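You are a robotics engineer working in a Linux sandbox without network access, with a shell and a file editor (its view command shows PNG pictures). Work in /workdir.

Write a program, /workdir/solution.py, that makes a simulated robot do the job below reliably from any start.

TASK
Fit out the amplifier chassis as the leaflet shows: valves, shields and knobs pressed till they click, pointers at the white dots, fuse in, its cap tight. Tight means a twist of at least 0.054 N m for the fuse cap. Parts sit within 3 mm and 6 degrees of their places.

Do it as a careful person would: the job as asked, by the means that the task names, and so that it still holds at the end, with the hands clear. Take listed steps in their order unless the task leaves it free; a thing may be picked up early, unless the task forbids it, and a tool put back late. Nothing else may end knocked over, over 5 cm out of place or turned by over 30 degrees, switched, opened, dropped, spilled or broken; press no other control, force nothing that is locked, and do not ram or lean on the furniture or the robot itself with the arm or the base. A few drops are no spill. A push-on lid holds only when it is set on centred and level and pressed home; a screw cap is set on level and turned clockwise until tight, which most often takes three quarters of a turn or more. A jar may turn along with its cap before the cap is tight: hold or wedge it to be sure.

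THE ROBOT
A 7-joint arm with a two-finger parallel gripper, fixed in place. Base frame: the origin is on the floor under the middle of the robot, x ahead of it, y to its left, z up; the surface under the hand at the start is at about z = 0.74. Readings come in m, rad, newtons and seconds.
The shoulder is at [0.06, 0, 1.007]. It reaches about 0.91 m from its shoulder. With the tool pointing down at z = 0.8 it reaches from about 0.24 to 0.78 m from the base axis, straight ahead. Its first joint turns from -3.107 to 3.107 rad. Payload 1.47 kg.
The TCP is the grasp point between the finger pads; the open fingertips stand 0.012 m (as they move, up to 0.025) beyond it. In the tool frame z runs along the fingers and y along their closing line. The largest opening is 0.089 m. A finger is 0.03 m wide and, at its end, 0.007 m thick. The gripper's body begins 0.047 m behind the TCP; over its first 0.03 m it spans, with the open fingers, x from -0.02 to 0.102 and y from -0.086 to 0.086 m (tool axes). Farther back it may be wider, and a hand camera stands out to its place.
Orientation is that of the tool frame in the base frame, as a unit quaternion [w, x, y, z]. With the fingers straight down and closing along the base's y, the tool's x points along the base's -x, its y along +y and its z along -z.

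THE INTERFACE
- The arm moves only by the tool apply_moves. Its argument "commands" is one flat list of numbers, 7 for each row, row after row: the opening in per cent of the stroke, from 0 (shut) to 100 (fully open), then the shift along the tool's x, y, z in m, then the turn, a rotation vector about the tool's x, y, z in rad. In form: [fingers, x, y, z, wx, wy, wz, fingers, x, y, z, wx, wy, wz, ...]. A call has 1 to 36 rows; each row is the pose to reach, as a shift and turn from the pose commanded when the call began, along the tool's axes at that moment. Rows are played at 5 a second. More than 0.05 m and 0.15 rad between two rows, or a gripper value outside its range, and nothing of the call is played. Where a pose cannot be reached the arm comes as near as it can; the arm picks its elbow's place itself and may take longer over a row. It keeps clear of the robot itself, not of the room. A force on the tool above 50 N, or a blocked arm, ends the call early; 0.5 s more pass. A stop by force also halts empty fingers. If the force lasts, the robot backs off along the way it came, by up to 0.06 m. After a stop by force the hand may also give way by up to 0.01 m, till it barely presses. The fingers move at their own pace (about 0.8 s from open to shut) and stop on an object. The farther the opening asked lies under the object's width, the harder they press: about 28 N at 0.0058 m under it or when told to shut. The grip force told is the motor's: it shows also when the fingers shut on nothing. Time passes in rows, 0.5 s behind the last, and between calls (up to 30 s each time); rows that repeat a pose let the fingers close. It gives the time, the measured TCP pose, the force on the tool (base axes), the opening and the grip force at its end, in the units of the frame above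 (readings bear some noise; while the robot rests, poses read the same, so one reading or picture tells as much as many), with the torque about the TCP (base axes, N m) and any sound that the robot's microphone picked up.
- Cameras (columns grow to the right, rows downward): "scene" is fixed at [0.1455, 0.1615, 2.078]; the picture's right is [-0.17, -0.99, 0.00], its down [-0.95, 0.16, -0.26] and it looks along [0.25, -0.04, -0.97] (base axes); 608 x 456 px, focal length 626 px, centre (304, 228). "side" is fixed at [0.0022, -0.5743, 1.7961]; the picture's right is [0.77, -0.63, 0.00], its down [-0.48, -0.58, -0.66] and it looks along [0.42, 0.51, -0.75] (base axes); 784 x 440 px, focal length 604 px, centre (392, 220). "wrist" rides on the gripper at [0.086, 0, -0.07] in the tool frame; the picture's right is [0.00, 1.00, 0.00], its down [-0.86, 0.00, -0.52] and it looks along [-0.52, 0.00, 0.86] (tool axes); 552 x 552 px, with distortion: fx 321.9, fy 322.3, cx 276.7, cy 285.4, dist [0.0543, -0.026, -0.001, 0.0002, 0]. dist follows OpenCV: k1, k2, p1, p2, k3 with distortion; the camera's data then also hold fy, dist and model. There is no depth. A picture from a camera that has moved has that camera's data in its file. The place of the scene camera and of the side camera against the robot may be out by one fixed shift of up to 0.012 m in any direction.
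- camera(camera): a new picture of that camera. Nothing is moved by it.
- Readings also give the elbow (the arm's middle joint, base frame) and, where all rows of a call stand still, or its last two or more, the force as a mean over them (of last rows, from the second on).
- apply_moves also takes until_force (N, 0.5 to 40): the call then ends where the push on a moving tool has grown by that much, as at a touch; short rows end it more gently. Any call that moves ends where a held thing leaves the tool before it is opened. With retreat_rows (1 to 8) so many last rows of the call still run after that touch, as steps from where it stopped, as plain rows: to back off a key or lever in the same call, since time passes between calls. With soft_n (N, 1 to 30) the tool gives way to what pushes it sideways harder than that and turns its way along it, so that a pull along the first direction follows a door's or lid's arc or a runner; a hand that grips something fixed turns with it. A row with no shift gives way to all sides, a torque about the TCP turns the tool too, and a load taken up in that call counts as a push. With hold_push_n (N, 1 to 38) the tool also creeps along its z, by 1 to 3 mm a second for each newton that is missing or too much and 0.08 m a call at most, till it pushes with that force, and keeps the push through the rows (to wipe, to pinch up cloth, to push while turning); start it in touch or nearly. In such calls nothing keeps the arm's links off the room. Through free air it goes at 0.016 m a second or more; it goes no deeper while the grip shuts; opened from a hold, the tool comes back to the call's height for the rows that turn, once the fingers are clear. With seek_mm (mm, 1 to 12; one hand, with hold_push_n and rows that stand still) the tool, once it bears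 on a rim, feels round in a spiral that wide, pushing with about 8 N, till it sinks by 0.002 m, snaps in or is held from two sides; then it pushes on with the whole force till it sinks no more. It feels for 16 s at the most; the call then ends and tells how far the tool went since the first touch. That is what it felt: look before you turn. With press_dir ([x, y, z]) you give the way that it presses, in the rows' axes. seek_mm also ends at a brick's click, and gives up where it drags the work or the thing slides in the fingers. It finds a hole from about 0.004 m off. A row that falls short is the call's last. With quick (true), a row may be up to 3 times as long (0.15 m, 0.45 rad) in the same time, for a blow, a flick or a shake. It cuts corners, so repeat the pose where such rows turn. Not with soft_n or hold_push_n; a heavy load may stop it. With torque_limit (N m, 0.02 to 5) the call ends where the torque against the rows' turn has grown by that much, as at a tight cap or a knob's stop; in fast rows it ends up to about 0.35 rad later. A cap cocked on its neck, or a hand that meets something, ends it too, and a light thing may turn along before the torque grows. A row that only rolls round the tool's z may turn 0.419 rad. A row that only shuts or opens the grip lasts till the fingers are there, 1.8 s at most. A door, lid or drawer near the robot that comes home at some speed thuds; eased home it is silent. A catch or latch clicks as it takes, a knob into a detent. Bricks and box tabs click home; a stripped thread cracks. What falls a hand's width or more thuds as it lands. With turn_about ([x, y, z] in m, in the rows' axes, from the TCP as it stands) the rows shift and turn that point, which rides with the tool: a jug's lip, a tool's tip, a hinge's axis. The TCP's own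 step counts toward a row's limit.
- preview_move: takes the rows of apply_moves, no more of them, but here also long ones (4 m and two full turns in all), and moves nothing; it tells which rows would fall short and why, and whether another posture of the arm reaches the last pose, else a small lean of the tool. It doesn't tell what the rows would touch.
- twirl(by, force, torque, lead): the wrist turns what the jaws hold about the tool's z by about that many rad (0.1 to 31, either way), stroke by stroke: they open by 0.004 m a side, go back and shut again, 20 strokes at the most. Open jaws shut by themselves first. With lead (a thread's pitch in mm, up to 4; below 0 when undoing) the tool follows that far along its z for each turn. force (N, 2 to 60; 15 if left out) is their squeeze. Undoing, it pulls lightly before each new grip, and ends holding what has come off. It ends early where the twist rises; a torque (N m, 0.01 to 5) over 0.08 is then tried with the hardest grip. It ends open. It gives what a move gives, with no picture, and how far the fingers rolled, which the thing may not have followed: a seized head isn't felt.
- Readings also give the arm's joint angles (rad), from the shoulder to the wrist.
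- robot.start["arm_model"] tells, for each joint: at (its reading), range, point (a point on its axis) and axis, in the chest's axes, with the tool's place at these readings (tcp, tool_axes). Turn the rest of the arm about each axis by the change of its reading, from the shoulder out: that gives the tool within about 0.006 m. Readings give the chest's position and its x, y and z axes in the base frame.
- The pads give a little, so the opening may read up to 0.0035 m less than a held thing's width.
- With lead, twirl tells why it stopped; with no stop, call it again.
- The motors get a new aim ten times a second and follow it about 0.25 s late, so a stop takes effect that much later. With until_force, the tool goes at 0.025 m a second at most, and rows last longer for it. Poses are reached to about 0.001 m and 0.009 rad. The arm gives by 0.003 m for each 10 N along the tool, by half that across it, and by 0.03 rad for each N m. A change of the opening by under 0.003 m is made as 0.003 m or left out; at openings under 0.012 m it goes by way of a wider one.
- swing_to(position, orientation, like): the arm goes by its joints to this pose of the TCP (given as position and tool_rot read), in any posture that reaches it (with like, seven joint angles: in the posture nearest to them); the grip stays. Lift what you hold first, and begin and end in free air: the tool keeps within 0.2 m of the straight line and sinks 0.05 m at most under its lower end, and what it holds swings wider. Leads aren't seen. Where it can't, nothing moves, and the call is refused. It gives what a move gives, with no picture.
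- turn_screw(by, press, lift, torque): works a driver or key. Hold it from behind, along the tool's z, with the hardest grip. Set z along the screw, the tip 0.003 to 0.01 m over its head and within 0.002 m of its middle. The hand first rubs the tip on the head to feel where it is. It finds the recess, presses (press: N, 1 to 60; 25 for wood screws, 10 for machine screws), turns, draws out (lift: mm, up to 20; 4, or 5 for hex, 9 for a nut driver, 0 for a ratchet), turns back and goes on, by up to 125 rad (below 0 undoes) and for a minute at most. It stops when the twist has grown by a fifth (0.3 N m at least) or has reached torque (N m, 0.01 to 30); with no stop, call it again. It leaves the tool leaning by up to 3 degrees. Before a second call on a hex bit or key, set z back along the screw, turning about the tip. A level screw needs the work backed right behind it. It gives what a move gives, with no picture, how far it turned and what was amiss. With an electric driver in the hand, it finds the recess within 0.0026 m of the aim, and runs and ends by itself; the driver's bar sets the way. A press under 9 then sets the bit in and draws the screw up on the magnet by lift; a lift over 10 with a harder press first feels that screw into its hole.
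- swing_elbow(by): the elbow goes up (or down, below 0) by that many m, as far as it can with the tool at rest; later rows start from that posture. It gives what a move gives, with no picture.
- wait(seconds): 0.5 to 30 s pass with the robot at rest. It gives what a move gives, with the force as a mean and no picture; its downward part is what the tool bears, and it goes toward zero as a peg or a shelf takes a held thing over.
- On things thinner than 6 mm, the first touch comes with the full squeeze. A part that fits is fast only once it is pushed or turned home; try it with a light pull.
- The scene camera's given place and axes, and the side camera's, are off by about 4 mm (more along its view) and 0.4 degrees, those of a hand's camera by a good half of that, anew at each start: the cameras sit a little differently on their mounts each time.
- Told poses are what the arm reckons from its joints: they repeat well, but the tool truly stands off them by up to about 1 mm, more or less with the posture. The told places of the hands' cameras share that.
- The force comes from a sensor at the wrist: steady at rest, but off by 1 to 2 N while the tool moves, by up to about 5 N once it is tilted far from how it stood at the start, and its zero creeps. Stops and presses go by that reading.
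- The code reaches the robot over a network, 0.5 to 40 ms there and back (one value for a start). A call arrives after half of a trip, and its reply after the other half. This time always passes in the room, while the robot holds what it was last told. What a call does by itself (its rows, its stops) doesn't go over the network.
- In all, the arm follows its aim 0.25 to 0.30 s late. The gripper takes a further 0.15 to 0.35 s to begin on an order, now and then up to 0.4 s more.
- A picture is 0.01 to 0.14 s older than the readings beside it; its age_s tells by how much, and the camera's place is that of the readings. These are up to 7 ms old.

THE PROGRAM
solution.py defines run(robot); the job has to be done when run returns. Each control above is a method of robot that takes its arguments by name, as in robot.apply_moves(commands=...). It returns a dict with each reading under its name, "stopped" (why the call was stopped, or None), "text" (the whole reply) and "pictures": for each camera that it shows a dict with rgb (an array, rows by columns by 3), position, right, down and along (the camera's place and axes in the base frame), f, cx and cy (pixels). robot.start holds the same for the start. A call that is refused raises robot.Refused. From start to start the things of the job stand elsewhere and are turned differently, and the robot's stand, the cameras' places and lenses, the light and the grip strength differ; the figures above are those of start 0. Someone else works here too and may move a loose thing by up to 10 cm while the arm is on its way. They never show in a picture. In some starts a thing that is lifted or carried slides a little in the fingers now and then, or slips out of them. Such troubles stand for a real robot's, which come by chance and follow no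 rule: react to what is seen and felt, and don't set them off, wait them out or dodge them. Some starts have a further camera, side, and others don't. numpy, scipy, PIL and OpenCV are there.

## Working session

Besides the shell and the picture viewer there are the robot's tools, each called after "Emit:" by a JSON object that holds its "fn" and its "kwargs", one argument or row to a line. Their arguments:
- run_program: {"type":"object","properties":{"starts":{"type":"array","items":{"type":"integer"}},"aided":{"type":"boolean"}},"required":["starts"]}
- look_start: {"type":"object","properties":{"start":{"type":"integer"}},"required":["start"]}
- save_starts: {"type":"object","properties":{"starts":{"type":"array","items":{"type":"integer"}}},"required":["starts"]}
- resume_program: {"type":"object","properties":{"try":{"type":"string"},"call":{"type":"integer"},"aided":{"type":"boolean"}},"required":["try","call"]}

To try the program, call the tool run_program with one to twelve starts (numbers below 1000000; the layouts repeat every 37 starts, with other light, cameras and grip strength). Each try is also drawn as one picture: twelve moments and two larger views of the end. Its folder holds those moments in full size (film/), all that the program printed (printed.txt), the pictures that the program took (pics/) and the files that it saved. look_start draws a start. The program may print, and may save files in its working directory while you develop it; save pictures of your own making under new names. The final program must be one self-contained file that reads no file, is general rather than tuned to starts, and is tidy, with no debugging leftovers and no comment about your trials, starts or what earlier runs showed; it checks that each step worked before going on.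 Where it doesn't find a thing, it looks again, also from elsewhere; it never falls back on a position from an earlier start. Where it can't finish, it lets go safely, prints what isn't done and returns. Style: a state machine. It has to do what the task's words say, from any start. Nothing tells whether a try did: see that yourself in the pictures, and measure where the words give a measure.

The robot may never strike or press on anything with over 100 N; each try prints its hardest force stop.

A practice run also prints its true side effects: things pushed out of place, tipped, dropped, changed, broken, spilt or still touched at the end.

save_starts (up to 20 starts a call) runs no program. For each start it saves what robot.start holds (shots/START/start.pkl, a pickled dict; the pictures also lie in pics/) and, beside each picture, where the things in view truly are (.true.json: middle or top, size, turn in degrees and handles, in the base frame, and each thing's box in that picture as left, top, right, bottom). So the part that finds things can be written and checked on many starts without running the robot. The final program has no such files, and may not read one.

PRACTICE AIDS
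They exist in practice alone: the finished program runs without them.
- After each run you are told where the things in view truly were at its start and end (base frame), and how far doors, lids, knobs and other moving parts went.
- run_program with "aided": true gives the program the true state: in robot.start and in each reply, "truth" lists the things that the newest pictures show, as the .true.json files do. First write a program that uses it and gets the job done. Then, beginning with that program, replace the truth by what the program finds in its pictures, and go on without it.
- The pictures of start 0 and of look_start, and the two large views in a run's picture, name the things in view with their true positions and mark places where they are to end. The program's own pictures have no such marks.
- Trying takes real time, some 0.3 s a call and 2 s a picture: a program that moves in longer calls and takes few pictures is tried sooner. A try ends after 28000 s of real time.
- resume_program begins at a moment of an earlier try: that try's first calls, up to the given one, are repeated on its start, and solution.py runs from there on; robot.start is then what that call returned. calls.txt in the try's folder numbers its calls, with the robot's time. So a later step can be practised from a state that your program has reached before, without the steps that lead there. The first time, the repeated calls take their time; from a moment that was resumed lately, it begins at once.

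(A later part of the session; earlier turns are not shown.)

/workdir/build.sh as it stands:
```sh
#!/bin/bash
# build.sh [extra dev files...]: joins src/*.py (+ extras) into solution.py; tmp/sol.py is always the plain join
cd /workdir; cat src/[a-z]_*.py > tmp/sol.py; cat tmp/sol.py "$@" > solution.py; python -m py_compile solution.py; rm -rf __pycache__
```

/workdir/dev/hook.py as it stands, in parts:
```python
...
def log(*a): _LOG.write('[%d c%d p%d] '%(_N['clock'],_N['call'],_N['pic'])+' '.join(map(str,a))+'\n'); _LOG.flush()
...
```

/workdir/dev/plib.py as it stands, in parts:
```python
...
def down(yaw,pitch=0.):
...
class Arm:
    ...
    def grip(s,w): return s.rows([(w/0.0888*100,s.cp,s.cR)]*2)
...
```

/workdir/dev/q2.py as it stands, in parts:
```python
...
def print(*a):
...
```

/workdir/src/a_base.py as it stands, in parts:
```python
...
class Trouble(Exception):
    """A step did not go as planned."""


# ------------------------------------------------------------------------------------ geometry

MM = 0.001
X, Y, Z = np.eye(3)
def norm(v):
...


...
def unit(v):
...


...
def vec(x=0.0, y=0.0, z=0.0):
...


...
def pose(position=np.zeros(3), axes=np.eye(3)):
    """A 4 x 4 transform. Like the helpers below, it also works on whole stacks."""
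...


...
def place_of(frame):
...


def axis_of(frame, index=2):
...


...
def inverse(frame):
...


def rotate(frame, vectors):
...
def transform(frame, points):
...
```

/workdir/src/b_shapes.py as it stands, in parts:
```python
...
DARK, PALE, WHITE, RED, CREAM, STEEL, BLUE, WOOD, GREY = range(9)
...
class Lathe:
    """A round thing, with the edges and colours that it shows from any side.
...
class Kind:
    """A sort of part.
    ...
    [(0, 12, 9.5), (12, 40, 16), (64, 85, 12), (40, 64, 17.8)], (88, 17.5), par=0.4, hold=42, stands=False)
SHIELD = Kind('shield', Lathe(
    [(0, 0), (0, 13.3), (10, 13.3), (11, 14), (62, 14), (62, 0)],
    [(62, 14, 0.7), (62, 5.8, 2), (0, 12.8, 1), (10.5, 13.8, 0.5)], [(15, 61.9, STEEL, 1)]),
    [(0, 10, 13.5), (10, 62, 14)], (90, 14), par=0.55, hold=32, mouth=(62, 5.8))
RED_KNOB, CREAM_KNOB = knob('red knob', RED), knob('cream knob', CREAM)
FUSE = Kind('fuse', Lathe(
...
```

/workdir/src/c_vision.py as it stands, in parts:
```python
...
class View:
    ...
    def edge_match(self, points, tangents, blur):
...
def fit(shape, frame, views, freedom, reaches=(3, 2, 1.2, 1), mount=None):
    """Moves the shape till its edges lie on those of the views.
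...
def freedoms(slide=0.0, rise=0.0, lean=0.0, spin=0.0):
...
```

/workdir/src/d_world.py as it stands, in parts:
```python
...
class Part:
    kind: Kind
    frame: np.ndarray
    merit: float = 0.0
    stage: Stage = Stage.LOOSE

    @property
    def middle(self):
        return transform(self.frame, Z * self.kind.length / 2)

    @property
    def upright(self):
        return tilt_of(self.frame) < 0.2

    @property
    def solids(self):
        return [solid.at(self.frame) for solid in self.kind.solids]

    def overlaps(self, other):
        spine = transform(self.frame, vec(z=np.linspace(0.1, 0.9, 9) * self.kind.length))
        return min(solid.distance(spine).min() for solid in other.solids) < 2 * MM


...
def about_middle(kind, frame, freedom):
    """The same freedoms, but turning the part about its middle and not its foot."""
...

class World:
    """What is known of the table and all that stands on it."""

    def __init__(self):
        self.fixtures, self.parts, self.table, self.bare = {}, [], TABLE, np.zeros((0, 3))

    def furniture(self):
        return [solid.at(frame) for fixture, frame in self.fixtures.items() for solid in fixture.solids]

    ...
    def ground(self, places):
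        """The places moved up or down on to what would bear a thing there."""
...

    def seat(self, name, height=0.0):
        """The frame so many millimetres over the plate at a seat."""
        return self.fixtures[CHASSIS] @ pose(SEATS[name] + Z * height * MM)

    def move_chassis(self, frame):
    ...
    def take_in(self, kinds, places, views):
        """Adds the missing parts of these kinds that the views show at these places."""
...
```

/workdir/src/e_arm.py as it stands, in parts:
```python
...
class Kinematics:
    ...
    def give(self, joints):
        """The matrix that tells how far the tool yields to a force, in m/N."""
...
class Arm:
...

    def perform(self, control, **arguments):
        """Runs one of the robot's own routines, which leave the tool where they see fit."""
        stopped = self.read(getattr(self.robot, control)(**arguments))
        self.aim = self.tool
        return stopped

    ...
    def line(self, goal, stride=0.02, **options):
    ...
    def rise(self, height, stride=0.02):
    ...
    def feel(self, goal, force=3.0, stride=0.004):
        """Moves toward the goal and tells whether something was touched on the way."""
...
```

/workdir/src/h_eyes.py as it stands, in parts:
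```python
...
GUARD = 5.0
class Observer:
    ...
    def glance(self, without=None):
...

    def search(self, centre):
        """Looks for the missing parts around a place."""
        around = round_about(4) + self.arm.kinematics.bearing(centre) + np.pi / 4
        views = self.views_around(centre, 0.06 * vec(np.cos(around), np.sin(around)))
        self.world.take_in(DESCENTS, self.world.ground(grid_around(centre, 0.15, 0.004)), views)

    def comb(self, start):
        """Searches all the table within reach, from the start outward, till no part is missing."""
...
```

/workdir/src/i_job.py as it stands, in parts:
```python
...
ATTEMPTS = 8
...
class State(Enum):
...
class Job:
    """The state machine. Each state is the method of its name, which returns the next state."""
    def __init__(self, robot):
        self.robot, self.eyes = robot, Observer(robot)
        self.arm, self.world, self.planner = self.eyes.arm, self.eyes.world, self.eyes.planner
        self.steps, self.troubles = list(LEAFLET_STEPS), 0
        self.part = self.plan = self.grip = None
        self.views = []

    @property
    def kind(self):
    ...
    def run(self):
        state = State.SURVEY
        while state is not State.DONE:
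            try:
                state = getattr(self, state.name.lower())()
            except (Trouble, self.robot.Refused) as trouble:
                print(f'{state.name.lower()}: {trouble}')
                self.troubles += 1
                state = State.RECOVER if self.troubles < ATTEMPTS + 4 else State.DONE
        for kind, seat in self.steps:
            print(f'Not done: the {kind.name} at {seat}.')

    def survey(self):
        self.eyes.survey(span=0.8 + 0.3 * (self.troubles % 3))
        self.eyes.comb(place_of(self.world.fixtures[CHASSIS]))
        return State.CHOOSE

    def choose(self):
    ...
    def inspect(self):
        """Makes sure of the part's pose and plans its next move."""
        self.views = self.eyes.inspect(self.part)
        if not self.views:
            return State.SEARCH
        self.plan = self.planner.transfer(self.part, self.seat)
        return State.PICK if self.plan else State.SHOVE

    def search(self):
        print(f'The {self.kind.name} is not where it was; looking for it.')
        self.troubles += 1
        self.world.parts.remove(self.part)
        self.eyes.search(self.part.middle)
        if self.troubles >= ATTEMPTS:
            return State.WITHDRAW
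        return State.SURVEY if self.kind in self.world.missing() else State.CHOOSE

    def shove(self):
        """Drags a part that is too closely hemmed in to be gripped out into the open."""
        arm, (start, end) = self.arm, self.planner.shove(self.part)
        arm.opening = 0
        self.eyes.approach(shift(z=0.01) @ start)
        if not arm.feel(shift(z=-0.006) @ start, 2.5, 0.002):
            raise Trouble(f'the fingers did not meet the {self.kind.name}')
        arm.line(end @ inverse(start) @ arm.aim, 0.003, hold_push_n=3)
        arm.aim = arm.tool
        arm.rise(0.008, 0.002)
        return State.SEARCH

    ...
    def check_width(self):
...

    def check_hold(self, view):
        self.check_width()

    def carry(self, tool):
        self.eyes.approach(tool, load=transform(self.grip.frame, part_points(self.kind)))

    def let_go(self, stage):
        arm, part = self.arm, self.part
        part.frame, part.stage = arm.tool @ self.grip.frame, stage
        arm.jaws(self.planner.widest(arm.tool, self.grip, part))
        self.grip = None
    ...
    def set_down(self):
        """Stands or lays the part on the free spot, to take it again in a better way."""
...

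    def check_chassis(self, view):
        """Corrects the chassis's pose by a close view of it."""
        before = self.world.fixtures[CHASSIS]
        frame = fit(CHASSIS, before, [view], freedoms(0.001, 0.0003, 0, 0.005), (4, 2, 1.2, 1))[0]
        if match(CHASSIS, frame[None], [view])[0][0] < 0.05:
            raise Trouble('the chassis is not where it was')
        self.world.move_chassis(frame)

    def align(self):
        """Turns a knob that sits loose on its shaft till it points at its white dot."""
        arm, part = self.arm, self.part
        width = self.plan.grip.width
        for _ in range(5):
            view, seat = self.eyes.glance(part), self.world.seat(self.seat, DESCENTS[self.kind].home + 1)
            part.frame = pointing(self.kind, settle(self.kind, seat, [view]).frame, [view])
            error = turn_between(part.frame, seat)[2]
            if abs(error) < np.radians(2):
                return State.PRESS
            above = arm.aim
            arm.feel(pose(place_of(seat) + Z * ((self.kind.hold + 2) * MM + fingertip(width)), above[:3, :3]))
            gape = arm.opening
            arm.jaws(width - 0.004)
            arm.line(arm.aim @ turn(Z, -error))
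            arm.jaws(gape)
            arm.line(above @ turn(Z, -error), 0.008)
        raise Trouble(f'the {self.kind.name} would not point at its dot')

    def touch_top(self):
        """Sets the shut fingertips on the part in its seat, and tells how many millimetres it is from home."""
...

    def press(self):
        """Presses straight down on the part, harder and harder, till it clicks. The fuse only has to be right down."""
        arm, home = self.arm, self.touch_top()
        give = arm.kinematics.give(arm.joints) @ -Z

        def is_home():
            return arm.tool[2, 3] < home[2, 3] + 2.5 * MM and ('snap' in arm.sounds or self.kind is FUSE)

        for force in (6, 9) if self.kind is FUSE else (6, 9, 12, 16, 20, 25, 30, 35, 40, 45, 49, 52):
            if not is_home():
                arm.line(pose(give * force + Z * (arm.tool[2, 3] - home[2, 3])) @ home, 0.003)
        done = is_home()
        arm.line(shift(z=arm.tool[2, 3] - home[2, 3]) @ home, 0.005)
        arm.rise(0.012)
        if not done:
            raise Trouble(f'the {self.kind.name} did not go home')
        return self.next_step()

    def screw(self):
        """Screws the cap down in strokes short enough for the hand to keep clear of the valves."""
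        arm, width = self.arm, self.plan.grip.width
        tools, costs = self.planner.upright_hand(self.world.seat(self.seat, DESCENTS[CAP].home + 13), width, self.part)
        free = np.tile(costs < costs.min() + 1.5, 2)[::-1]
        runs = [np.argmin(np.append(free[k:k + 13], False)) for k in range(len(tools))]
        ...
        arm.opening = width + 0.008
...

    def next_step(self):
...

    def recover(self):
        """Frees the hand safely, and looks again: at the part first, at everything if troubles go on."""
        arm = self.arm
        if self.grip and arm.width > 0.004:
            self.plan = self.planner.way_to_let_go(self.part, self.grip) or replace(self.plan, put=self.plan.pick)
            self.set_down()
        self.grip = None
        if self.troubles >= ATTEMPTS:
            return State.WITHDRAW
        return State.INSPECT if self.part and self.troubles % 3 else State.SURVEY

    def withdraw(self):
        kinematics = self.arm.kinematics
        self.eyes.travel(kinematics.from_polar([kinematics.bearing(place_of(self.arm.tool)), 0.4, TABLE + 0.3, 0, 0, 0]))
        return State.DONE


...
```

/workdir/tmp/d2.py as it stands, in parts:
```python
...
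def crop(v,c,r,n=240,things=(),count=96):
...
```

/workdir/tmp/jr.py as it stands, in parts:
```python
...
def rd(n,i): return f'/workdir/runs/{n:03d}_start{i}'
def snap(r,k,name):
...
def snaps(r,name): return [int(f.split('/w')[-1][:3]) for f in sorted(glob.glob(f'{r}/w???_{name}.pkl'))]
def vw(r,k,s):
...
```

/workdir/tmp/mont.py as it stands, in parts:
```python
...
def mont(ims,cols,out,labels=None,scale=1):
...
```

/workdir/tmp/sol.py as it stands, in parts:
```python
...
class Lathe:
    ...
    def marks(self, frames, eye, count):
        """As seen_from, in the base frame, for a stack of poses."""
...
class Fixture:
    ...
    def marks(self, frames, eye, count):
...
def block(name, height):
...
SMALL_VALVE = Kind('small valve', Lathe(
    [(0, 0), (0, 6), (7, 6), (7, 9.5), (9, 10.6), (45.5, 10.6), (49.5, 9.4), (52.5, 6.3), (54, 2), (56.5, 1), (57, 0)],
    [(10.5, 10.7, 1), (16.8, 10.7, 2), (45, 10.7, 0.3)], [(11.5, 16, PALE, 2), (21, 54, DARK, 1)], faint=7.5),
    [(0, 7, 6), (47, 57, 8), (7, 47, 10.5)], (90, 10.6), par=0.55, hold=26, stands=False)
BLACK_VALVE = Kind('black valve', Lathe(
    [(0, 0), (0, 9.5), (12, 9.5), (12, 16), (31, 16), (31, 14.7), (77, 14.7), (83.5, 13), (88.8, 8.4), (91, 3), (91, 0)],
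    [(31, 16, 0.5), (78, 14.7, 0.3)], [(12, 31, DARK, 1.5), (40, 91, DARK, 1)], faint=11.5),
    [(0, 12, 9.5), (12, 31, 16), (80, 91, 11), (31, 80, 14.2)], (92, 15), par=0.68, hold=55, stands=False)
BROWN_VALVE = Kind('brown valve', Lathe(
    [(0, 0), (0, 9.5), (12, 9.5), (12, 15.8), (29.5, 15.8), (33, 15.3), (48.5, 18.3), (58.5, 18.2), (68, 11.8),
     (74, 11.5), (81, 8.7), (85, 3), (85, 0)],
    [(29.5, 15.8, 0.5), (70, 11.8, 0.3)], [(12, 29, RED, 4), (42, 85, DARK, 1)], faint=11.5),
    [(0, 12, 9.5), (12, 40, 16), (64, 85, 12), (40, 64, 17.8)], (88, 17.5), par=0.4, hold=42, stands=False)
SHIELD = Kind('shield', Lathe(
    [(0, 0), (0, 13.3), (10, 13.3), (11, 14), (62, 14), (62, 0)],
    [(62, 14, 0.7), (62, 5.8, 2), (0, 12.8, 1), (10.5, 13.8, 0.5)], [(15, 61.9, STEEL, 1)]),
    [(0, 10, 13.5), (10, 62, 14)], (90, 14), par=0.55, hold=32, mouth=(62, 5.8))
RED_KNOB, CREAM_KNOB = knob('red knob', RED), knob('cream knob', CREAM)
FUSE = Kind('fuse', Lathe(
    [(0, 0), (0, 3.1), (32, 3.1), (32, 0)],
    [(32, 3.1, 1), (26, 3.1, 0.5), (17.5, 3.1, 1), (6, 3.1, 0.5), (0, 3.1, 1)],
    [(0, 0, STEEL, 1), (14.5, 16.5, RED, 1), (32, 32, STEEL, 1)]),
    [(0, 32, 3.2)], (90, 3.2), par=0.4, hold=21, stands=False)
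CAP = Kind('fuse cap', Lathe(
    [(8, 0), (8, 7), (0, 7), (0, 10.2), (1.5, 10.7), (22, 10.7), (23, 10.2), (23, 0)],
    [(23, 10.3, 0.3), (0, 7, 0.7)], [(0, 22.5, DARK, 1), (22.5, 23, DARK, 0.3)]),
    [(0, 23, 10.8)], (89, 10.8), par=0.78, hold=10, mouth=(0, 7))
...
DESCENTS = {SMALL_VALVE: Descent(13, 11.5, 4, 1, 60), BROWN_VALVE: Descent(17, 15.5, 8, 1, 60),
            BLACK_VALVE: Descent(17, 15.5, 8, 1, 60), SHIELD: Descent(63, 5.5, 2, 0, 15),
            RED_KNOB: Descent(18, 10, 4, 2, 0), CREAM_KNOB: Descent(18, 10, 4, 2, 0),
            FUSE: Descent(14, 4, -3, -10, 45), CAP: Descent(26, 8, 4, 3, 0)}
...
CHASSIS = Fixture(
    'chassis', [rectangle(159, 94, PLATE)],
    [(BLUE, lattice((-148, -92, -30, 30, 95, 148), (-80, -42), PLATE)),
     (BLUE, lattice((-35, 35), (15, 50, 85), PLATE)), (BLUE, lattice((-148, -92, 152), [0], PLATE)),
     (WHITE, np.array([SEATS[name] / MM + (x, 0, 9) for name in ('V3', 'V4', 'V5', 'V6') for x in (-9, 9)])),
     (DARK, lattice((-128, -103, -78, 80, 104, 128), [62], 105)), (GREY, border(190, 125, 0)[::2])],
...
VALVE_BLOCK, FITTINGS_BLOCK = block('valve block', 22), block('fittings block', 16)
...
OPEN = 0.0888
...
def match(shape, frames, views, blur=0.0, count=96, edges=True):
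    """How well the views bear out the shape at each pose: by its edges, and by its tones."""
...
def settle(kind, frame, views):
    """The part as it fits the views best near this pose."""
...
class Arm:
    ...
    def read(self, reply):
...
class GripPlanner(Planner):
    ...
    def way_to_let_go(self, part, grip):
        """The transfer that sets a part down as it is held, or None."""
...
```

```bash
cd /workdir/tmp && cat > s1.py <<'E'
from jr import *
ims=[]
for r,ks in ((rd(12,0),[43]),(rd(12,2),[43,47,52]),(rd(12,24),snaps(rd(12,24),'inspect')[-9:])):
  for k in ks:
    s=snap(r,k,'inspect')
    if s['part'] is None or s['part'].kind is not SHIELD: continue
    V=[vw(r,j,s) for j in (k-1,k)];p=settle(SHIELD,s['part'].frame,V)
    print(r[-8:],k,'%.2f'%p.merit,[np.ravel(match(SHIELD.shape,p.frame[None],[v])) for v in V])
    ims+=[crop(v,p.middle,.04,200,[(SHIELD.shape,p.frame)]) for v in V]
mont(ims[:12],6,'a.png')
E
rm -f a.png; python s1.py
```

```text
2_start0 43 0.51 [array([0.45, 0.78]), array([0.62, 0.06])]
2_start2 43 0.86 [array([0.39, 0.99]), array([0.55, 1.  ])]
2_start2 47 0.83 [array([0.41, 1.  ]), array([0.49, 1.  ])]
2_start2 52 1.01 [array([0.55, 0.98]), array([0.56, 1.  ])]
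_start24 61 0.54 [array([0.44, 0.27]), array([0.58, 0.67])]
_start24 67 0.55 [array([0.57, 0.7 ]), array([0.5 , 0.21])]
_start24 73 0.53 [array([0.57, 0.69]), array([0.42, 0.26])]
_start24 79 1.05 [array([0.63, 0.8 ]), array([0.53, 0.93])]
_start24 83 0.86 [array([0.37, 1.  ]), array([0.57, 1.  ])]
_start24 87 0.87 [array([0.52, 1.  ]), array([0.44, 1.  ])]
```

View /workdir/tmp/a.png

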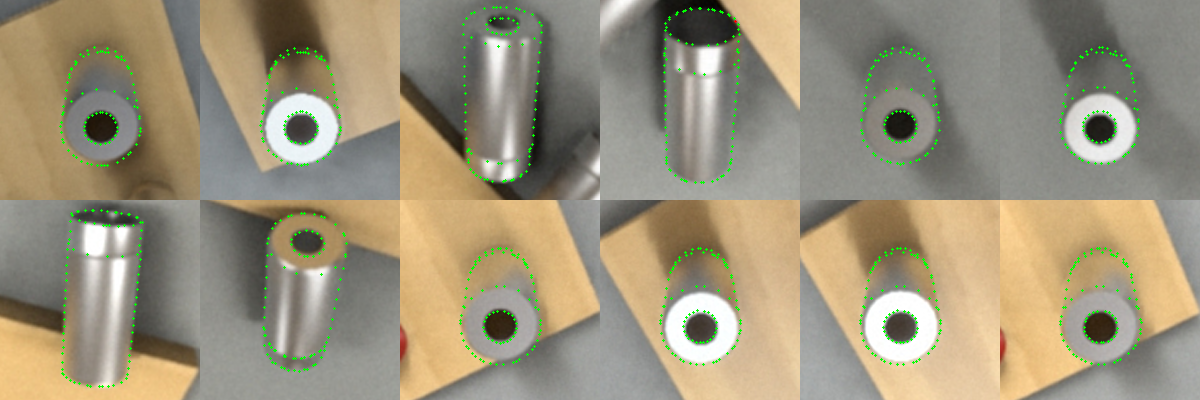

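```bash
cd /workdir && python - <<'E'
import re
s=open('src/b_shapes.py').read()
old=s[s.index("SHIELD = Kind("):s.index("RED_KNOB, CREAM_KNOB =")]
new='''SHIELD = Kind('shield', Lathe(
    [(0, 0), (0, 13.3), (10, 13.3), (11, 14), (62, 14), (62, 5.8), (61.9, 5.8), (61.9, 0)],
    [(62, 14, 0.7), (62, 5.8, 2), (0, 12.8, 1), (10.5, 13.8, 0.5)], [(20, 61.8, STEEL, 1), (62, 62, STEEL, 0.7)]),
    [(0, 10, 13.5), (10, 62, 14)], (90, 14), par=0.55, hold=32, mouth=(62, 5.8))
'''
open('src/b_shapes.py','w').write(s.replace(old,new))
E
./build.sh dev/hook.py dev/q2.py; cd tmp; python s1.py; export OMP_NUM_THREADS=1; (python c6.py 1 2 4 13 14 17 20 > o1.txt & python c6.py 21 22 24 25 31 33 > o2.txt; wait); cat o1.txt o2.txt
```

```text
2_start0 43 1.04 [array([0.5 , 0.88]), array([0.64, 0.95])]
2_start2 43 0.87 [array([0.41, 1.  ]), array([0.55, 1.  ])]
2_start2 47 0.91 [array([0.46, 1.  ]), array([0.54, 1.  ])]
2_start2 52 1.05 [array([0.55, 0.98]), array([0.61, 0.69])]
_start24 61 1.03 [array([0.51, 0.98]), array([0.62, 0.98])]
_start24 67 1.06 [array([0.6 , 0.98]), array([0.57, 0.96])]
_start24 73 1.02 [array([0.58, 0.97]), array([0.54, 0.97])]
_start24 79 1.07 [array([0.62, 0.86]), array([0.55, 0.93])]
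_start24 83 0.90 [array([0.42, 1.  ]), array([0.57, 1.  ])]
_start24 87 0.95 [array([0.54, 1.  ]), array([0.5, 1. ])]
1  ble118 ble112 bre99 sme94 sme102 sme97 shd101<1.41 0.00> shd96<1.71 0.00> reb113 fue94 crb111 fup92<0.00 -0.14> [] 20s
2  ble109 bre91 sme93 sme91 sme87 ble87 crb105 reb102 shd88<0.00 -0.27> shd86<0.43 0.00> fue80 fup98<0.00 -0.02> [] 20s
4  ble113 bre107 sme97 sme96 sme95 ble74 shd94<1.61 0.00> shd106<0.00 -0.22> fup104<0.00 -0.13> crb98 reb95 fue85 [] 17s
13  ble111 bre100 sme100 sme104 sme99 ble88 shd116<1.55 0.00> shd110<1.50 0.00> reb112 fup102<0.00 -0.16> fue82 crb95 [] 17s
14  ble113 ble112 bre107 sme87 sme84 sme83 shd91<1.17 0.00> fup103(t0/180)<0.00 0.92> shd101<0.02 -0.22> crb93 reb92 fue59 [] 15s
17  ble116 bre105 sme105 ble92 sme98 sme95 shd123<0.00 -0.20> shd106<1.61 0.00> reb110 fue96 fup100<0.00 -0.14> crb97 [] 17s
20  ble118 bre104 sme105 sme95 sme101 ble80 shd108<1.45 0.00> reb110 fue99 fup102<0.00 -0.16> crb104 shd98<0.00 -0.18> [] 17s
21  ble116 ble115 bre106 sme106 sme100 sme92 shd100<1.56 0.00> crb130 reb107 shd98<0.27 -0.19> fue88 fup90<0.00 -0.15> [] 19s
22  ble112 bre105 sme92 sme91 ble97 sme102 shd101<1.42 0.00> shd111<0.13 0.00> reb101 fue91 crb98 fup92<0.00 -0.14> [] 19s
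24  ble112 bre109 sme96 sme104 sme96 ble84 shd95<1.22 0.00> shd109<0.17 -0.15> reb101 fup96<0.00 -0.15> fue90 crb97 [] 19s
25  ble115 bre110 sme107 sme118 sme93 ble94 shd107<1.61 0.00> shd101<1.53 0.00> reb106 fue95 fup108<0.00 -0.13> crb109 [] 17s
31  ble112 ble109 bre100 sme88 sme86 sme78 shd111<0.37 -0.09> reb104 fup102<0.00 -0.13> crb98 shd89<0.00 -0.21> fue83 [] 16s
33  ble116 bre93 sme99 sme93 sme88 ble76 shd104<1.38 0.00> shd103<0.54 0.00> fup100(t0/180)<0.00 1.09> reb101 crb99 fue88 [] 17s
```

```bash
cd /workdir && grep -l seek_mm dev/*.py; grep -n "50 N" -B5 -A2 runs/012_start*/moves.txt | cut -c1-330 | sed 's/ q\[[^]]*\]//; s/ tq\[[^]]*\]//' | head -12; echo; awk '{print}' runs/012_start2/moves.txt | sed 's/ q\[[^]]*\]//; s/ tq\[[^]]*\]//' | grep -n "^c29[5-9]\|^c30[0-9]" | cut -c1-140; grep -n "left the tool" -B4 -A1 runs/012_start24/moves.txt | sed 's/ q\[[^]]*\]//; s/ tq\[[^]]*\]//' | cut -c1-250; ls runs/012_start24 | grep -v pkl
```

```text
runs/012_start24/moves.txt-99-c138 t256.9 p[330.3 417.5 884.8] f[ 0.5 -0.1  1.3] w0.0 g21.8 ['touch']
runs/012_start24/moves.txt-100-c139 t257.9 p[329.8 416.4 883.4] f[ 0.6 -0.4  5.3] w0.0 g21.4 []
runs/012_start24/moves.txt-101-c140 t258.8 p[330.4 416.9 882.5] f[ 0.2 -0.6  8.4] w0.0 g21.4 []
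runs/012_start24/moves.txt-102-c141 t259.5 p[329.4 417.1 881.5] f[ 0.1 -0.8 10.4] w0.0 g21.6 []
runs/012_start24/moves.txt-103-c142 t260.5 p[329.5 417.6 880.4] f[ 0.2 -0.4 14.1] w0.0 g22.4 []
runs/012_start24/moves.txt:104:c143 t261.4 p[329.2 416.  878.4] f[ 0.8 -0.4  1.5] w0.0 g22.9 ['heard: snap', 'stops so far: 1, the hardest at 50 N', 'stopped in row 2: the force on the tool passed its limit at 50 N (the readings are from after the stop); the comman
runs/012_start24/moves.txt:105:c144 t263.2 p[329.3 416.8 925.6] f[ 0.4 -0.4  0.2] w88.4 g0.1 ['stops so far: 1, the hardest at 50 N']
runs/012_start24/moves.txt:106:c145 t265.0 p[253.1 475.2 931.8] f[ 0.8 -0.6  0.4] w88.4 g0.1 ['stops so far: 1, the hardest at 50 N']
runs/012_start24/moves.txt:107:c147 t266.7 p[278.9 457.2 930.5] f[0.5 0.1 0.3] w88.4 g0.1 ['stops so far: 1, the hardest at 50 N']
runs/012_start24/moves.txt:108:c149 t271.0 p[307.  435.3 927.3] f[ 0.6 -0.1  0.2] w39.7 g0.2 ['stops so far: 1, the hardest at 50 N']
runs/012_start24/moves.txt:109:c150 t274.1 p[329.9 415.2 925.3] f[ 0.8 -0.2  0.3] w39.7 g0.1 ['stops so far: 1, the hardest at 50 N']
runs/012_start24/moves.txt:110:c151 t275.4 p[330.  414.7 925.8] f[ 0.8 -0.1  0.1] w39.7 g0.1 ['stops so far: 1, the hardest at 50 N']

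233:c296 t528.0 p[418.7  53.9 881.2] f[-0.7 -0.1 -0.2] w36.4 g26.6 []
234:c297 t529.8 p[419.2  55.  871.1] f[-0.6  0.9  0.8] w36.4 g27.4 ['touch']
235:c298 t531.1 p[418.9  53.8 871.3] f[-0.3 -0.2  0. ] w54.7 g0.1 []
236:c299 t533.4 p[419.3  54.3 937.7] f[-0.4 -0.2  0.1] w54.7 g0.1 []
237:c300 t535.2 p[419.6  53.8 937.8] f[-0.3 -0.1  0.1] w0.0 g22.6 []
238:c301 t536.5 p[419.5  53.6 922.8] f[-0.6  0.   0.1] w0.0 g22.2 []
239:c302 t538.4 p[420.   53.7 915.6] f[-0.4  0.1  0.5] w0.0 g22.2 ['touch']
240:c303 t539.3 p[419.8  53.4 914.9] f[-0.3  0.4  4.3] w0.0 g22.4 []
241:c304 t540.0 p[419.   53.6 914. ] f[-0.5  0.3  7.1] w0.0 g22.1 []
242:c305 t540.8 p[418.7  53.5 911.6] f[-0.5  0.   6.7] w0.0 g22.2 []
243:c306 t541.7 p[419.3  53.9 910.7] f[-0.4  0.4 12.7] w0.0 g22.0 []
244:c307 t542.6 p[420.   54.2 909.8] f[-0.7  0.5 17.4] w0.0 g22.0 []
245:c308 t543.6 p[418.6  53.4 906.1] f[ 0.3 -0.6 16.2] w0.0 g21.8 ['heard: snap']
246:c309 t544.7 p[419.5  54.  906. ] f[-0.4 -0.4  0.9] w0.0 g22.0 []
314-c401 t722.3 p[666.6 -54.9 795.9] f[1.8 0.1 0.3] w46.4 g0.0 ['stops so far: 1, the hardest at 50 N']
315-c402 t724.4 p[666.5 -54.8 795.9] f[1.5 0.2 0. ] w27.9 g26.9 ['stops so far: 1, the hardest at 50 N']
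316-c403 t726.1 p[665.8 -55.  826.2] f[ 1.5 -0.2 -0.4] w27.9 g27.3 ['stops so far: 1, the hardest at 50 N']
317-c405 t727.7 p[665.7 -54.9 958.1] f[ 1.7  0.1 -0.2] w27.9 g27.4 ['stops so far: 1, the hardest at 50 N']
318:c406 t729.6 p[618.2 156.8 958. ] f[ 1.5 -0.5  0.3] w17.2 g0.0 ['heard: thud', 'stops so far: 1, the hardest at 50 N', 'stopped in row 7: the held thing left the tool; the commanded pose is now the measured one']
319-c407 t732.7 p[667.6 -50.3 957.7] f[1.6 0.1 0.1] w20.8 g0.1 ['stops so far: 1, the hardest at 50 N']
calls.txt
film
film.png
log.txt
moves.txt
pics
printed.txt
solution.py
```

```bash
cd /workdir && python - <<'E'
def sub(f,old,new):
    s=open(f).read();assert s.count(old)==1,(f,old[:40],s.count(old));open(f,'w').write(s.replace(old,new))
def between(f,a,b,new):
    s=open(f).read();i=s.index(a);j=s.index(b,i);open(f,'w').write(s[:i]+new+s[j:])
open('tmp/ed.py','w').write('''import os;os.chdir('/workdir')
def sub(f,old,new):
    s=open(f).read();assert s.count(old)==1,(f,old[:40],s.count(old));open(f,'w').write(s.replace(old,new))
def between(f,a,b,new):
    s=open(f).read();i=s.index(a);j=s.index(b,i) if b else len(s);open(f,'w').write(s[:i]+new+s[j:])
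A,B,C,D,E,F,G,H,J=['src/'+n for n in sorted(os.listdir('src')) if n.endswith('.py')]
''')
D='src/d_world.py';J='src/i_job.py';H='src/h_eyes.py';C='src/c_vision.py'
sub(D,'class World:','''def between_pads(kind, frame, closing, view):
    """The pose of a held part, which may have slid or swung between the pads, as far as one view tells."""
    sight, none = unit(Part(kind, frame).middle - view.eye), np.zeros(3)
    across, slides = np.cross(closing, sight), np.linspace(-0.01, 0.01, 81)
    frames = pose(slides[:, None] * across) @ frame
    frame = frames[np.argmax(match(kind.shape, frames, [view], 0.3 * MM)[0] - 4 * abs(slides))]
    freedom = np.block([[3 * MM * across, none], [0.7 * MM * sight, none], [none, 0.03 * closing]]).T
    return fit(kind.shape, frame, [view], about_middle(kind, frame, freedom), (2, 1.2, 1))[0]


class World:''')
sub(D,'''    def seat(self, name''','''    def check_furniture(self, views):
        """Raises a trouble if the views show much of a block's or the chassis's place, but not its edges there."""
        for fixture in (CHASSIS, VALVE_BLOCK, FITTINGS_BLOCK):
            frames = self.fixtures[fixture][None]
            found, shown = sum(np.ravel(view.edge_match(*fixture.marks(frames, view.eye, 96)[:2], 0.7 * MM))
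                               for view in views) + np.zeros(2)
            if shown > 0.3 and found < 0.08 * shown:
                raise Rearranged(f'the {fixture.name} is not where it was')

    def seat(self, name''')
sub('src/a_base.py','''    """A step did not go as planned."""
''','''    """A step did not go as planned."""


class Rearranged(Trouble):
    """The table has to be surveyed again."""
''')
between(J,'    def check_hold(','    def carry(','''    def check_hold(self, view):
        """Makes sure that the part is in the jaws, and allows for it if it has slid in them."""
        self.check_width()
        tool, ends = self.arm.tool, vec(z=np.array([0.15, 0.85]) * self.kind.length)
        seen = inverse(tool) @ between_pads(self.kind, tool @ self.grip.frame, axis_of(tool, 1), view)
        if norm(transform(seen, ends) - transform(self.grip.frame, ends)).max() > 2 * MM:
            print(f'The {self.kind.name} has slid in the fingers.')
            self.grip = replace(self.grip, frame=seen)

''')
between(J,'    def check_chassis(','    def align(','''    def check_chassis(self, view):
        """Corrects the chassis's pose by a close view of it."""
        world = self.world
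        world.check_furniture([view])
        world.move_chassis(fit(CHASSIS, world.fixtures[CHASSIS], [view], freedoms(MM, 0.3 * MM, 0, 0.005), (4, 2, 1.2, 1))[0])

''')
between(J,'    def press(','    def screw(','''    def push(self, tool, force):
        """Bears straight down from the tool's pose with about that force, by aiming as far on as the arm will give."""
        arm = self.arm
        try:
            arm.line(pose(arm.kinematics.give(arm.joints) @ -Z * force + Z * (arm.tool[2, 3] - tool[2, 3])) @ tool, 0.003)
        except Trouble:
            if 'snap' not in arm.sounds:
                raise

    def press(self):
        """Presses straight down on the part, harder and harder, till it clicks. The fuse only has to be right down."""
        arm, home = self.arm, self.touch_top()

        def is_home():
            return arm.tool[2, 3] < home[2, 3] + 2.5 * MM and ('snap' in arm.sounds or self.kind is FUSE)

        for force in range(6, 10 if self.kind is FUSE else 52, 2):
            if not is_home():
                self.push(home, force)
        done = is_home()
        self.push(home, 0)
        arm.rise(0.012)
        if not done:
            raise Trouble(f'the {self.kind.name} did not go home')
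        return self.next_step()

''')
between(J,'    def recover(','    def withdraw(','''    def recover(self):
        """Frees the hand safely, and looks again: at the part first, at everything if troubles go on."""
        arm = self.arm
        if self.grip and arm.holding:
            self.plan = self.planner.way_to_let_go(self.part, self.grip) or replace(self.plan, put=self.plan.pick)
            self.set_down()
        elif self.grip:
            self.part.frame, self.grip = pose(self.world.ground(place_of(arm.tool))), None
            return State.SEARCH
        if self.troubles >= ATTEMPTS:
            return State.WITHDRAW
        return State.INSPECT if self.part and self.surveyed and self.troubles % 4 else State.SURVEY

''')
sub('src/e_arm.py','''    def perform(''','''    @property
    def holding(self):
        return self.squeeze > 6 and self.width > 2.5 * MM

    def perform(''')
sub(J,'''                self.troubles += 1
                state = State.RECOVER''','''                self.troubles += 1
                self.surveyed &= not isinstance(trouble, Rearranged)
                state = State.RECOVER''')
sub(J,"        self.views = []\n","        self.views, self.surveyed = [], False\n")
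sub(J,'''[CHASSIS]))
        return State.CHOOSE''','''[CHASSIS]))
        self.surveyed = True
        return State.CHOOSE''')
between(J,'    def search(','    def shove(','''    def search(self):
        """Looks for a part that has moved: around its last place first, then farther and farther off."""
        self.world.parts.remove(self.part)
        place, self.part = self.part.middle, None
        self.troubles += 1
        self.eyes.search(place)
        self.eyes.comb(place)
        return State.CHOOSE if self.troubles < ATTEMPTS else State.WITHDRAW

''')
sub(J,'''        if not self.views:
            return''','''        if not self.views:
            print(f'The {self.kind.name} is not where it was; looking for it.')
            return''')
sub(H,'''        self.world.take_in(DESCENTS''','''        self.world.check_furniture(views)
        self.world.take_in(DESCENTS''')
E
cat >> dev/q2.py <<'E'
_cf=World.check_furniture
def _chk(self,views):
    s=''
    for fixture in (CHASSIS, VALVE_BLOCK, FITTINGS_BLOCK):
        f,n=sum(np.ravel(v.edge_match(*fixture.marks(self.fixtures[fixture][None],v.eye,96)[:2],.7*MM)) for v in views)+np.zeros(2)
        if n>.1: s+=' %s %.2f/%.2f'%(fixture.name[:3],f/n,n)
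    log('  furn',s);return _cf(self,views)
World.check_furniture=_chk
E
cat > dev/q3.py <<'E'
# ---- dev: rim and seek experiments before each insertion
_cc=Job.check_chassis;_DONE=set()
def _exp(self,view):
    _cc(self,view)
    key=(self.kind,self.seat)
    if key in _DONE: return
    _DONE.add(key)
    arm,world,d=self.arm,self.world,DESCENTS[self.kind];arm.sounds=''
    spin=inverse(self.plan.goal.frames[0])@self.plan.put@self.plan.grip.frame
    at=lambda h:world.seat(self.seat,h)@spin@inverse(self.grip.frame)
    x=unit(np.cross(axis_of(arm.tool,1),Z))
    off={SMALL_VALVE:{'V1':5,'V2':-4.5,'V3':1}.get(self.seat),SHIELD:{'V1':2,'V2':-3}.get(self.seat),BROWN_VALVE:4.5,BLACK_VALVE:{'V4':-4,'V5':0}.get(self.seat),RED_KNOB:3.5,CREAM_KNOB:-4.5,FUSE:3.5,CAP:3}[self.kind]*MM
    def st(n):
        f=arm.tool@self.grip.frame;e=(place_of(f)-place_of(world.seat(self.seat)))*1000
        log('  X',self.kind.name,n,'x%.1f y%.1f h%.1f'%(e@x,e@np.cross(Z,x),e[2]),arm.force,arm.sounds)
    arm.feel(pose(x*off)@at(d.clear+4),GUARD);arm.feel(pose(x*off)@at(d.lowest),3,.003);st('touch');t=arm.aim
    self.push(t,12);st('push');self.push(t,0);st('ease')
    try: arm.perform('apply_moves',commands=[100*max(arm.opening,0)/OPEN,0,0,0,0,0,0]*3,hold_push_n=9,seek_mm=5,press_dir=rotate(inverse(arm.aim),-Z).tolist())
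    except Exception as e: log('EXC',e)
    st('seek');arm.rise(.001*(d.clear+10)-(arm.tool@self.grip.frame)[2,3]+world.seat(self.seat)[2,3],.004);st('up')
    self.check_hold(self.eyes.glance(self.part))
Job.check_chassis=_exp
E
sed -i 's/e\[:160\]/e[:260]/' dev/hook.py; ./build.sh dev/hook.py dev/q2.py dev/q3.py
```

```text
(no output)
```

Emit:
{"fn": "run_program", "kwargs": {
  "starts": [0,6],
  "aided": true
}}

```text
start 0: the program ran to its end; ended at 1014 s after 550 calls; force stops 1, the hardest at 50 N; side effects: none; picture: runs/013_start0/film.png
truly, at the start (base frame, m): amplifier chassis middle [0.448, 0.118, 0.796], turned -95.0 degrees; small valve middle [0.571, 0.35, 0.784], turned -88.0 degrees; small valve middle [0.503, 0.418, 0.784], turned -88.0 degrees; small valve middle [0.441, 0.345, 0.784], turned -88.0 degrees; valve shield middle [0.573, -0.141, 0.787], turned -86.0 degrees; valve shield middle [0.577, -0.21, 0.787], turned -86.0 degrees; black output valve middle [0.568, 0.42, 0.795], turned -88.0 degrees; black output valve middle [0.439, 0.416, 0.795], turned -88.0 degrees; brown rectifier valve middle [0.506, 0.348, 0.792], turned -88.0 degrees; red knob middle [0.512, -0.215, 0.766], turned -36.0 degrees; cream knob middle [0.507, -0.097, 0.75], turned -177.0 degrees; fuse cap middle [0.451, -0.219, 0.767], turned -86.0 degrees; valve block middle [0.505, 0.383, 0.751], turned -88.0 degrees
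truly, at the end (base frame, m): amplifier chassis middle [0.448, 0.118, 0.796], turned -95.0 degrees; small valve middle [0.469, 0.13, 0.806], turned -155.0 degrees; small valve middle [0.453, 0.24, 0.825], turned -137.0 degrees; small valve middle [0.447, 0.179, 0.826], turned -10.0 degrees; valve shield middle [0.573, -0.141, 0.787], turned -86.0 degrees; valve shield middle [0.577, -0.21, 0.787], turned -86.0 degrees; black output valve middle [0.568, 0.42, 0.795], turned -88.0 degrees; black output valve middle [0.439, 0.416, 0.795], turned -88.0 degrees; brown rectifier valve middle [0.506, 0.348, 0.792], turned -88.0 degrees; red knob middle [0.512, -0.215, 0.766], turned -36.0 degrees; cream knob middle [0.507, -0.097, 0.75], turned -177.0 degrees; fuse cap middle [0.451, -0.219, 0.767], turned -86.0 degrees; fittings block middle [0.51, -0.18, 0.748], turned -86.0 degrees; valve block middle [0.505, 0.383, 0.751], turned -88.0 degrees; amplifier leaflet middle [0.794, 0.183, 0.873], turned -94.0 degrees
The small valve has slid in the fingers.
press: the small valve does not sit in its seat
The small valve is not where it was; looking for it.
press: the small valve does not sit in its seat
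The small valve is not where it was; looking for it.
pick: the fingers met something on their way to the small valve
pick: the fingers met something on their way to the small valve
The small valve is not where it was; looking for it.
pick: a pose was out of reach
pick: the fingers met something on their way to the small valve
pick: the fingers met something on their way to the small valve
pick: the fingers met something on their way to the small valve
pick: the fingers met something on their way to the small valve
pick: the fingers met something on their way to the small valve
pick: the fingers met something on their way to the small valve
pick: the fingers met something on their way to the small valve
pick: the fingers met something on their way to the small valve
Not done: the small valve at V3.
Not done: the shield at V1.
Not done: the shield at V2.
Not done: the brown valve at V6.
Not done: the black valve at V4.
Not done: the black valve at V5.
Not done: the red knob at VOLUME.
Not done: the cream knob at TONE.
Not done: the fuse at FUSE.
Not done: the fuse cap at FUSE.
steps left 10 t 1014.4

start 6: the program ran to its end; ended at 479 s after 254 calls; force stops 0; side effects: none; picture: runs/013_start6/film.png
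truly, at the start (base frame, m): amplifier chassis middle [0.39, 0.473, 0.796], turned 30.0 degrees; amplifier fuse middle [0.543, 0.26, 0.761], turned -46.0 degrees; small valve middle [0.275, 0.681, 0.784], turned -44.0 degrees; small valve middle [0.18, 0.683, 0.784], turned -44.0 degrees; small valve middle [0.184, 0.588, 0.784], turned -44.0 degrees; valve shield middle [0.634, 0.349, 0.787], turned -46.0 degrees; valve shield middle [0.683, 0.299, 0.787], turned -46.0 degrees; black output valve middle [0.225, 0.73, 0.795], turned -44.0 degrees; black output valve middle [0.084, 0.6, 0.755], turned -151.0 degrees; brown rectifier valve middle [0.23, 0.634, 0.792], turned -44.0 degrees; red knob middle [0.636, 0.253, 0.766], turned 4.0 degrees; cream knob middle [0.554, 0.347, 0.75], turned 130.0 degrees; fuse cap middle [0.583, 0.142, 0.751], turned 112.0 degrees; valve block middle [0.205, 0.659, 0.751], turned -44.0 degrees
truly, at the end (base frame, m): amplifier chassis middle [0.39, 0.473, 0.796], turned 30.0 degrees; amplifier fuse middle [0.543, 0.26, 0.761], turned -46.0 degrees; small valve middle [0.34, 0.437, 0.825], turned -162.0 degrees; small valve middle [0.408, 0.438, 0.809], turned -149.0 degrees; small valve middle [0.286, 0.407, 0.826], turned 80.0 degrees; valve shield middle [0.634, 0.349, 0.787], turned -46.0 degrees; valve shield middle [0.683, 0.299, 0.787], turned -46.0 degrees; black output valve middle [0.225, 0.73, 0.795], turned -44.0 degrees; black output valve middle [0.084, 0.6, 0.756], turned -151.0 degrees; brown rectifier valve middle [0.23, 0.634, 0.792], turned -44.0 degrees; red knob middle [0.636, 0.253, 0.766], turned 4.0 degrees; cream knob middle [0.554, 0.347, 0.75], turned 130.0 degrees; fuse cap middle [0.583, 0.142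, 0.751], turned 112.0 degrees
The small valve has slid in the fingers.
press: the small valve does not sit in its seat
The small valve is not where it was; looking for it.
pick: the small valve is not held as it should be
recover: stopped in row 6: the held thing left the tool; the commanded pose is now the measured one
The small valve has slid in the fingers.
press: the small valve does not sit in its seat
survey: it found no way there; nothing moved
inspect: it found no way there; nothing moved
inspect: it found no way there; nothing moved
inspect: it found no way there; nothing moved
withdraw: it found no way there; nothing moved
withdraw: it found no way there; nothing moved
withdraw: it found no way there; nothing moved
withdraw: it found no way there; nothing moved
Not done: the small valve at V3.
Not done: the shield at V1.
Not done: the shield at V2.
Not done: the brown valve at V6.
Not done: the black valve at V4.
Not done: the black valve at V5.
Not done: the red knob at VOLUME.
Not done: the cream knob at TONE.
Not done: the fuse at FUSE.
Not done: the fuse cap at FUSE.
CRASH
steps left 10 t 478.0
```

```bash
cd /workdir && cat > tmp/mv.sh <<'E'
#!/bin/bash
# mv.sh RUN START FROM TO
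sed 's/ q\[[^]]*\]//; s/ tq\[[^]]*\]//; s/.stops so far[^N]*N.,\? \?//; s/  */ /g' /workdir/runs/$1_start$2/moves.txt | awk -v a=$3 -v b=$4 '{n=substr($1,2)+0} n>=a&&n<=b' | cut -c1-${5:-200}
E
chmod +x tmp/mv.sh; for s in 0 6; do grep "  X\|check_hold\|PRINT\|EXC" runs/013_start$s/log.txt | head -36 | cut -c1-130; grep -i "seek\|felt\|spiral" runs/013_start$s/moves.txt | sed 's/.* q\[[^]]*\]//' | cut -c1-300; done; tail -12 runs/013_start6/log.txt
```

```text
[137 c71 p30] check_hold w 21.6 true-est [-0.49 -0.09  0.4 ] tilt 0/0 yaw -88.0/-58.0 (0s)
[144 c75 p31] check_hold w 21.6 true-est [0.39 0.48 0.7 ] tilt 0/0 yaw -125.0/-95.1 (0s)
[147 c77 p31]   X small valve touch x4.4 y0.0 h7.6 [0.1 0.  0.6] 
[148 c78 p31]   X small valve push x4.4 y0.2 h7.6 [-0.6  0.  11. ] 
[149 c79 p31]   X small valve ease x5.0 y-0.3 h7.6 [ 0.  -0.4  0.3] 
[166 c80 p31]   X small valve seek x5.9 y-0.8 h3.8 [8.6 3.  8.6] 
[168 c81 p31]   X small valve up x9.8 y-7.9 h13.9 [ 0.3  0.1 -0.3] 
[168 c82 p32] PRINT The small valve has slid in the fingers.
[168 c82 p32] check_hold w 21.6 true-est [-0.07  1.97  0.01] tilt 13/1 yaw -124.0/-94.3 (0s)
[179 c89 p32] PRINT press: the small valve does not sit in its seat
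[184 c94 p34] PRINT The small valve is not where it was; looking for it.
[227 c117 p42] check_hold w 21.2 true-est [ 0.21 -0.31  0.51] tilt 0/0 yaw -88.0/-47.9 (0s)
[233 c121 p43] check_hold w 21.2 true-est [-0.04  0.12  0.51] tilt 0/0 yaw -135.0/-94.9 (0s)
[251 c136 p43] PRINT Done: the small valve at V1.
[277 c150 p47] check_hold w 21.6 true-est [ 0.91 -0.38  1.01] tilt 0/0 yaw -88.0/-58.3 (0s)
[284 c154 p48] check_hold w 21.6 true-est [ 0.12 -0.24  0.21] tilt 0/0 yaw -125.0/-94.8 (0s)
[287 c156 p48]   X small valve touch x-5.2 y0.2 h7.7 [-0.1 -0.1  0.4] 
[288 c157 p48]   X small valve push x-5.0 y0.5 h7.8 [-1.1  0.3 12.2] 
[289 c158 p48]   X small valve ease x-4.1 y0.3 h8.0 [-0.2 -1.3  1. ] 
[307 c159 p48]   X small valve seek x-4.1 y0.2 h3.6 [-13.4   3.3  11.3] 
[308 c160 p48]   X small valve up x0.0 y7.1 h20.2 [ 0.5 -0.6  0.1] 
[308 c161 p49] check_hold w 21.6 true-est [ 0.25 -0.98  1.3 ] tilt 8/1 yaw -125.0/-95.1 (0s)
[320 c168 p49] PRINT press: the small valve does not sit in its seat
[324 c173 p51] PRINT The small valve is not where it was; looking for it.
[365 c193 p58] PRINT pick: the fingers met something on their way to the small valve
[387 c205 p61] PRINT pick: the fingers met something on their way to the small valve
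[538 c290 p99] PRINT The small valve is not where it was; looking for it.
[602 c322 p113] PRINT pick: a pose was out of reach
[628 c337 p117] check_hold w 20.8 true-est [ 0.81 -0.2   0.44] tilt 90/90 yaw 62.0/63.2 (0s)
[674 c358 p121] check_hold w 20.8 true-est [-0.38  0.52 -0.19] tilt 90/90 yaw 127.0/73.0 (0s)
[685 c363 p122] check_hold w 20.8 true-est [ 0.63 -0.02  0.55] tilt 0/0 yaw -9.0/155.5 (0s)
[707 c381 p122] PRINT Done: the small valve at V2.
[730 c393 p125] PRINT pick: the fingers met something on their way to the small valve
[750 c404 p128] PRINT pick: the fingers met something on their way to the small valve
[770 c415 p131] PRINT pick: the fingers met something on their way to the small valve
[792 c427 p134] PRINT pick: the fingers met something on their way to the small valve
[137 c69 p30] check_hold w 21.6 true-est [-1.22  0.23  0.22] tilt 0/0 yaw -44.0/-14.4 (0s)
[149 c74 p31] check_hold w 21.6 true-est [0.46 0.06 0.42] tilt 0/0 yaw 80.0/110.0 (0s)
[153 c76 p31]   X small valve touch x5.3 y-0.3 h7.4 [-0.4  0.   0.8] 
[154 c77 p31]   X small valve push x5.2 y-0.2 h7.4 [-0.5  1.1 10.8] 
[155 c78 p31]   X small valve ease x4.8 y0.2 h7.4 [-0.3 -0.2  1.1] 
[172 c79 p31]   X small valve seek x1.1 y0.5 h3.4 [ 4.1 -3.   8.7] 
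[174 c80 p31]   X small valve up x2.9 y4.0 h17.6 [-0.2  0.1  0.1] 
[174 c81 p32] check_hold w 21.6 true-est [-0.02  0.12  0.33] tilt 2/1 yaw 80.0/109.9 (0s)
[192 c97 p32] PRINT Done: the small valve at V1.
[218 c112 p36] check_hold w 21.3 true-est [-1.36  0.08  0.52] tilt 0/0 yaw -44.0/5.4 (0s)
[233 c118 p37] check_hold w 21.3 true-est [0.2  0.41 0.02] tilt 0/0 yaw 51.0/100.2 (0s)
[237 c120 p37]   X small valve touch x-3.4 y-0.1 h7.5 [-0.3  1.7  1.4] 
[238 c121 p37]   X small valve push x-3.1 y-0.1 h7.4 [-0.8  2.5 10.8] 
[239 c122 p37]   X small valve ease x-3.7 y0.4 h7.6 [-0.5  2.6  1.4] 
[256 c123 p37]   X small valve seek x-12.4 y1.9 h2.4 [ 3.3 -0.2  7.9] 
[258 c124 p37]   X small valve up x-12.9 y6.3 h18.8 [-0.2 -0.3  0.4] 
[258 c125 p38] PRINT The small valve has slid in the fingers.
[258 c125 p38] check_hold w 20.8 true-est [ 0.65 -2.31 -3.04] tilt 25/1 yaw 49.0/97.3 (0s)
[273 c135 p38] PRINT press: the small valve does not sit in its seat
[279 c140 p40] PRINT The small valve is not where it was; looking for it.
[315 c160 p48] check_hold w 21.3 true-est [-0.51  0.62  0.32] tilt 0/0 yaw -45.0/-124.4 (0s)
[326 c165 p49] check_hold w 21.3 true-est [-0.87  0.37  0.04] tilt 0/0 yaw -160.0/120.0 (0s)
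[348 c184 p49] PRINT Done: the small valve at V2.
[375 c196 p52] PRINT pick: the small valve is not held as it should be
[379 c198 p52] PRINT recover: stopped in row 6: the held thing left the tool; the commanded pose is now the measured one
[421 c220 p60] check_hold w 21.6 true-est [-1.04  0.23 -0.28] tilt 90/90 yaw -145.0/-142.6 (0s)
[431 c224 p61] check_hold w 21.6 true-est [ 0.57 -0.32 -0.86] tilt 0/0 yaw -152.0/120.0 (0s)
[434 c226 p61]   X small valve touch x1.2 y-0.5 h8.3 [-0.1 -0.1  2.8] 
[436 c227 p61]   X small valve push x0.7 y-0.0 h5.8 [0.3 0.  8.7] 
[436 c228 p61]   X small valve ease x0.7 y0.1 h5.8 [0.1 0.1 3.6] 
[454 c229 p61]   X small valve seek x-6.4 y-0.2 h3.1 [-2.4  2.2 10.4] 
[455 c230 p61]   X small valve up x-10.6 y-0.5 h18.0 [0.  0.  0.6] 
[455 c231 p62] PRINT The small valve has slid in the fingers.
[455 c231 p62] check_hold w 20.8 true-est [ 1.7  -1.93  3.54] tilt 18/1 yaw -160.0/123.2 (0s)
[472 c241 p62] PRINT press: the small valve does not sit in its seat
[478 c245 p64] PRINT survey: it found no way there; nothing moved
                ^^^^^^^^^^^^^^^^^^^^^
  File "solution.py", line 974, in perform
    stopped = self.read(getattr(self.robot, control)(**arguments))
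                        ~~~~~~~~~~~~~~~~~~~~~~~~~~~~^^^^^^^^^^^^^
           ~~~~~~~~~~~~^^
Refused: it found no way there; nothing moved

[478 c245 p64] END steps left 10
```

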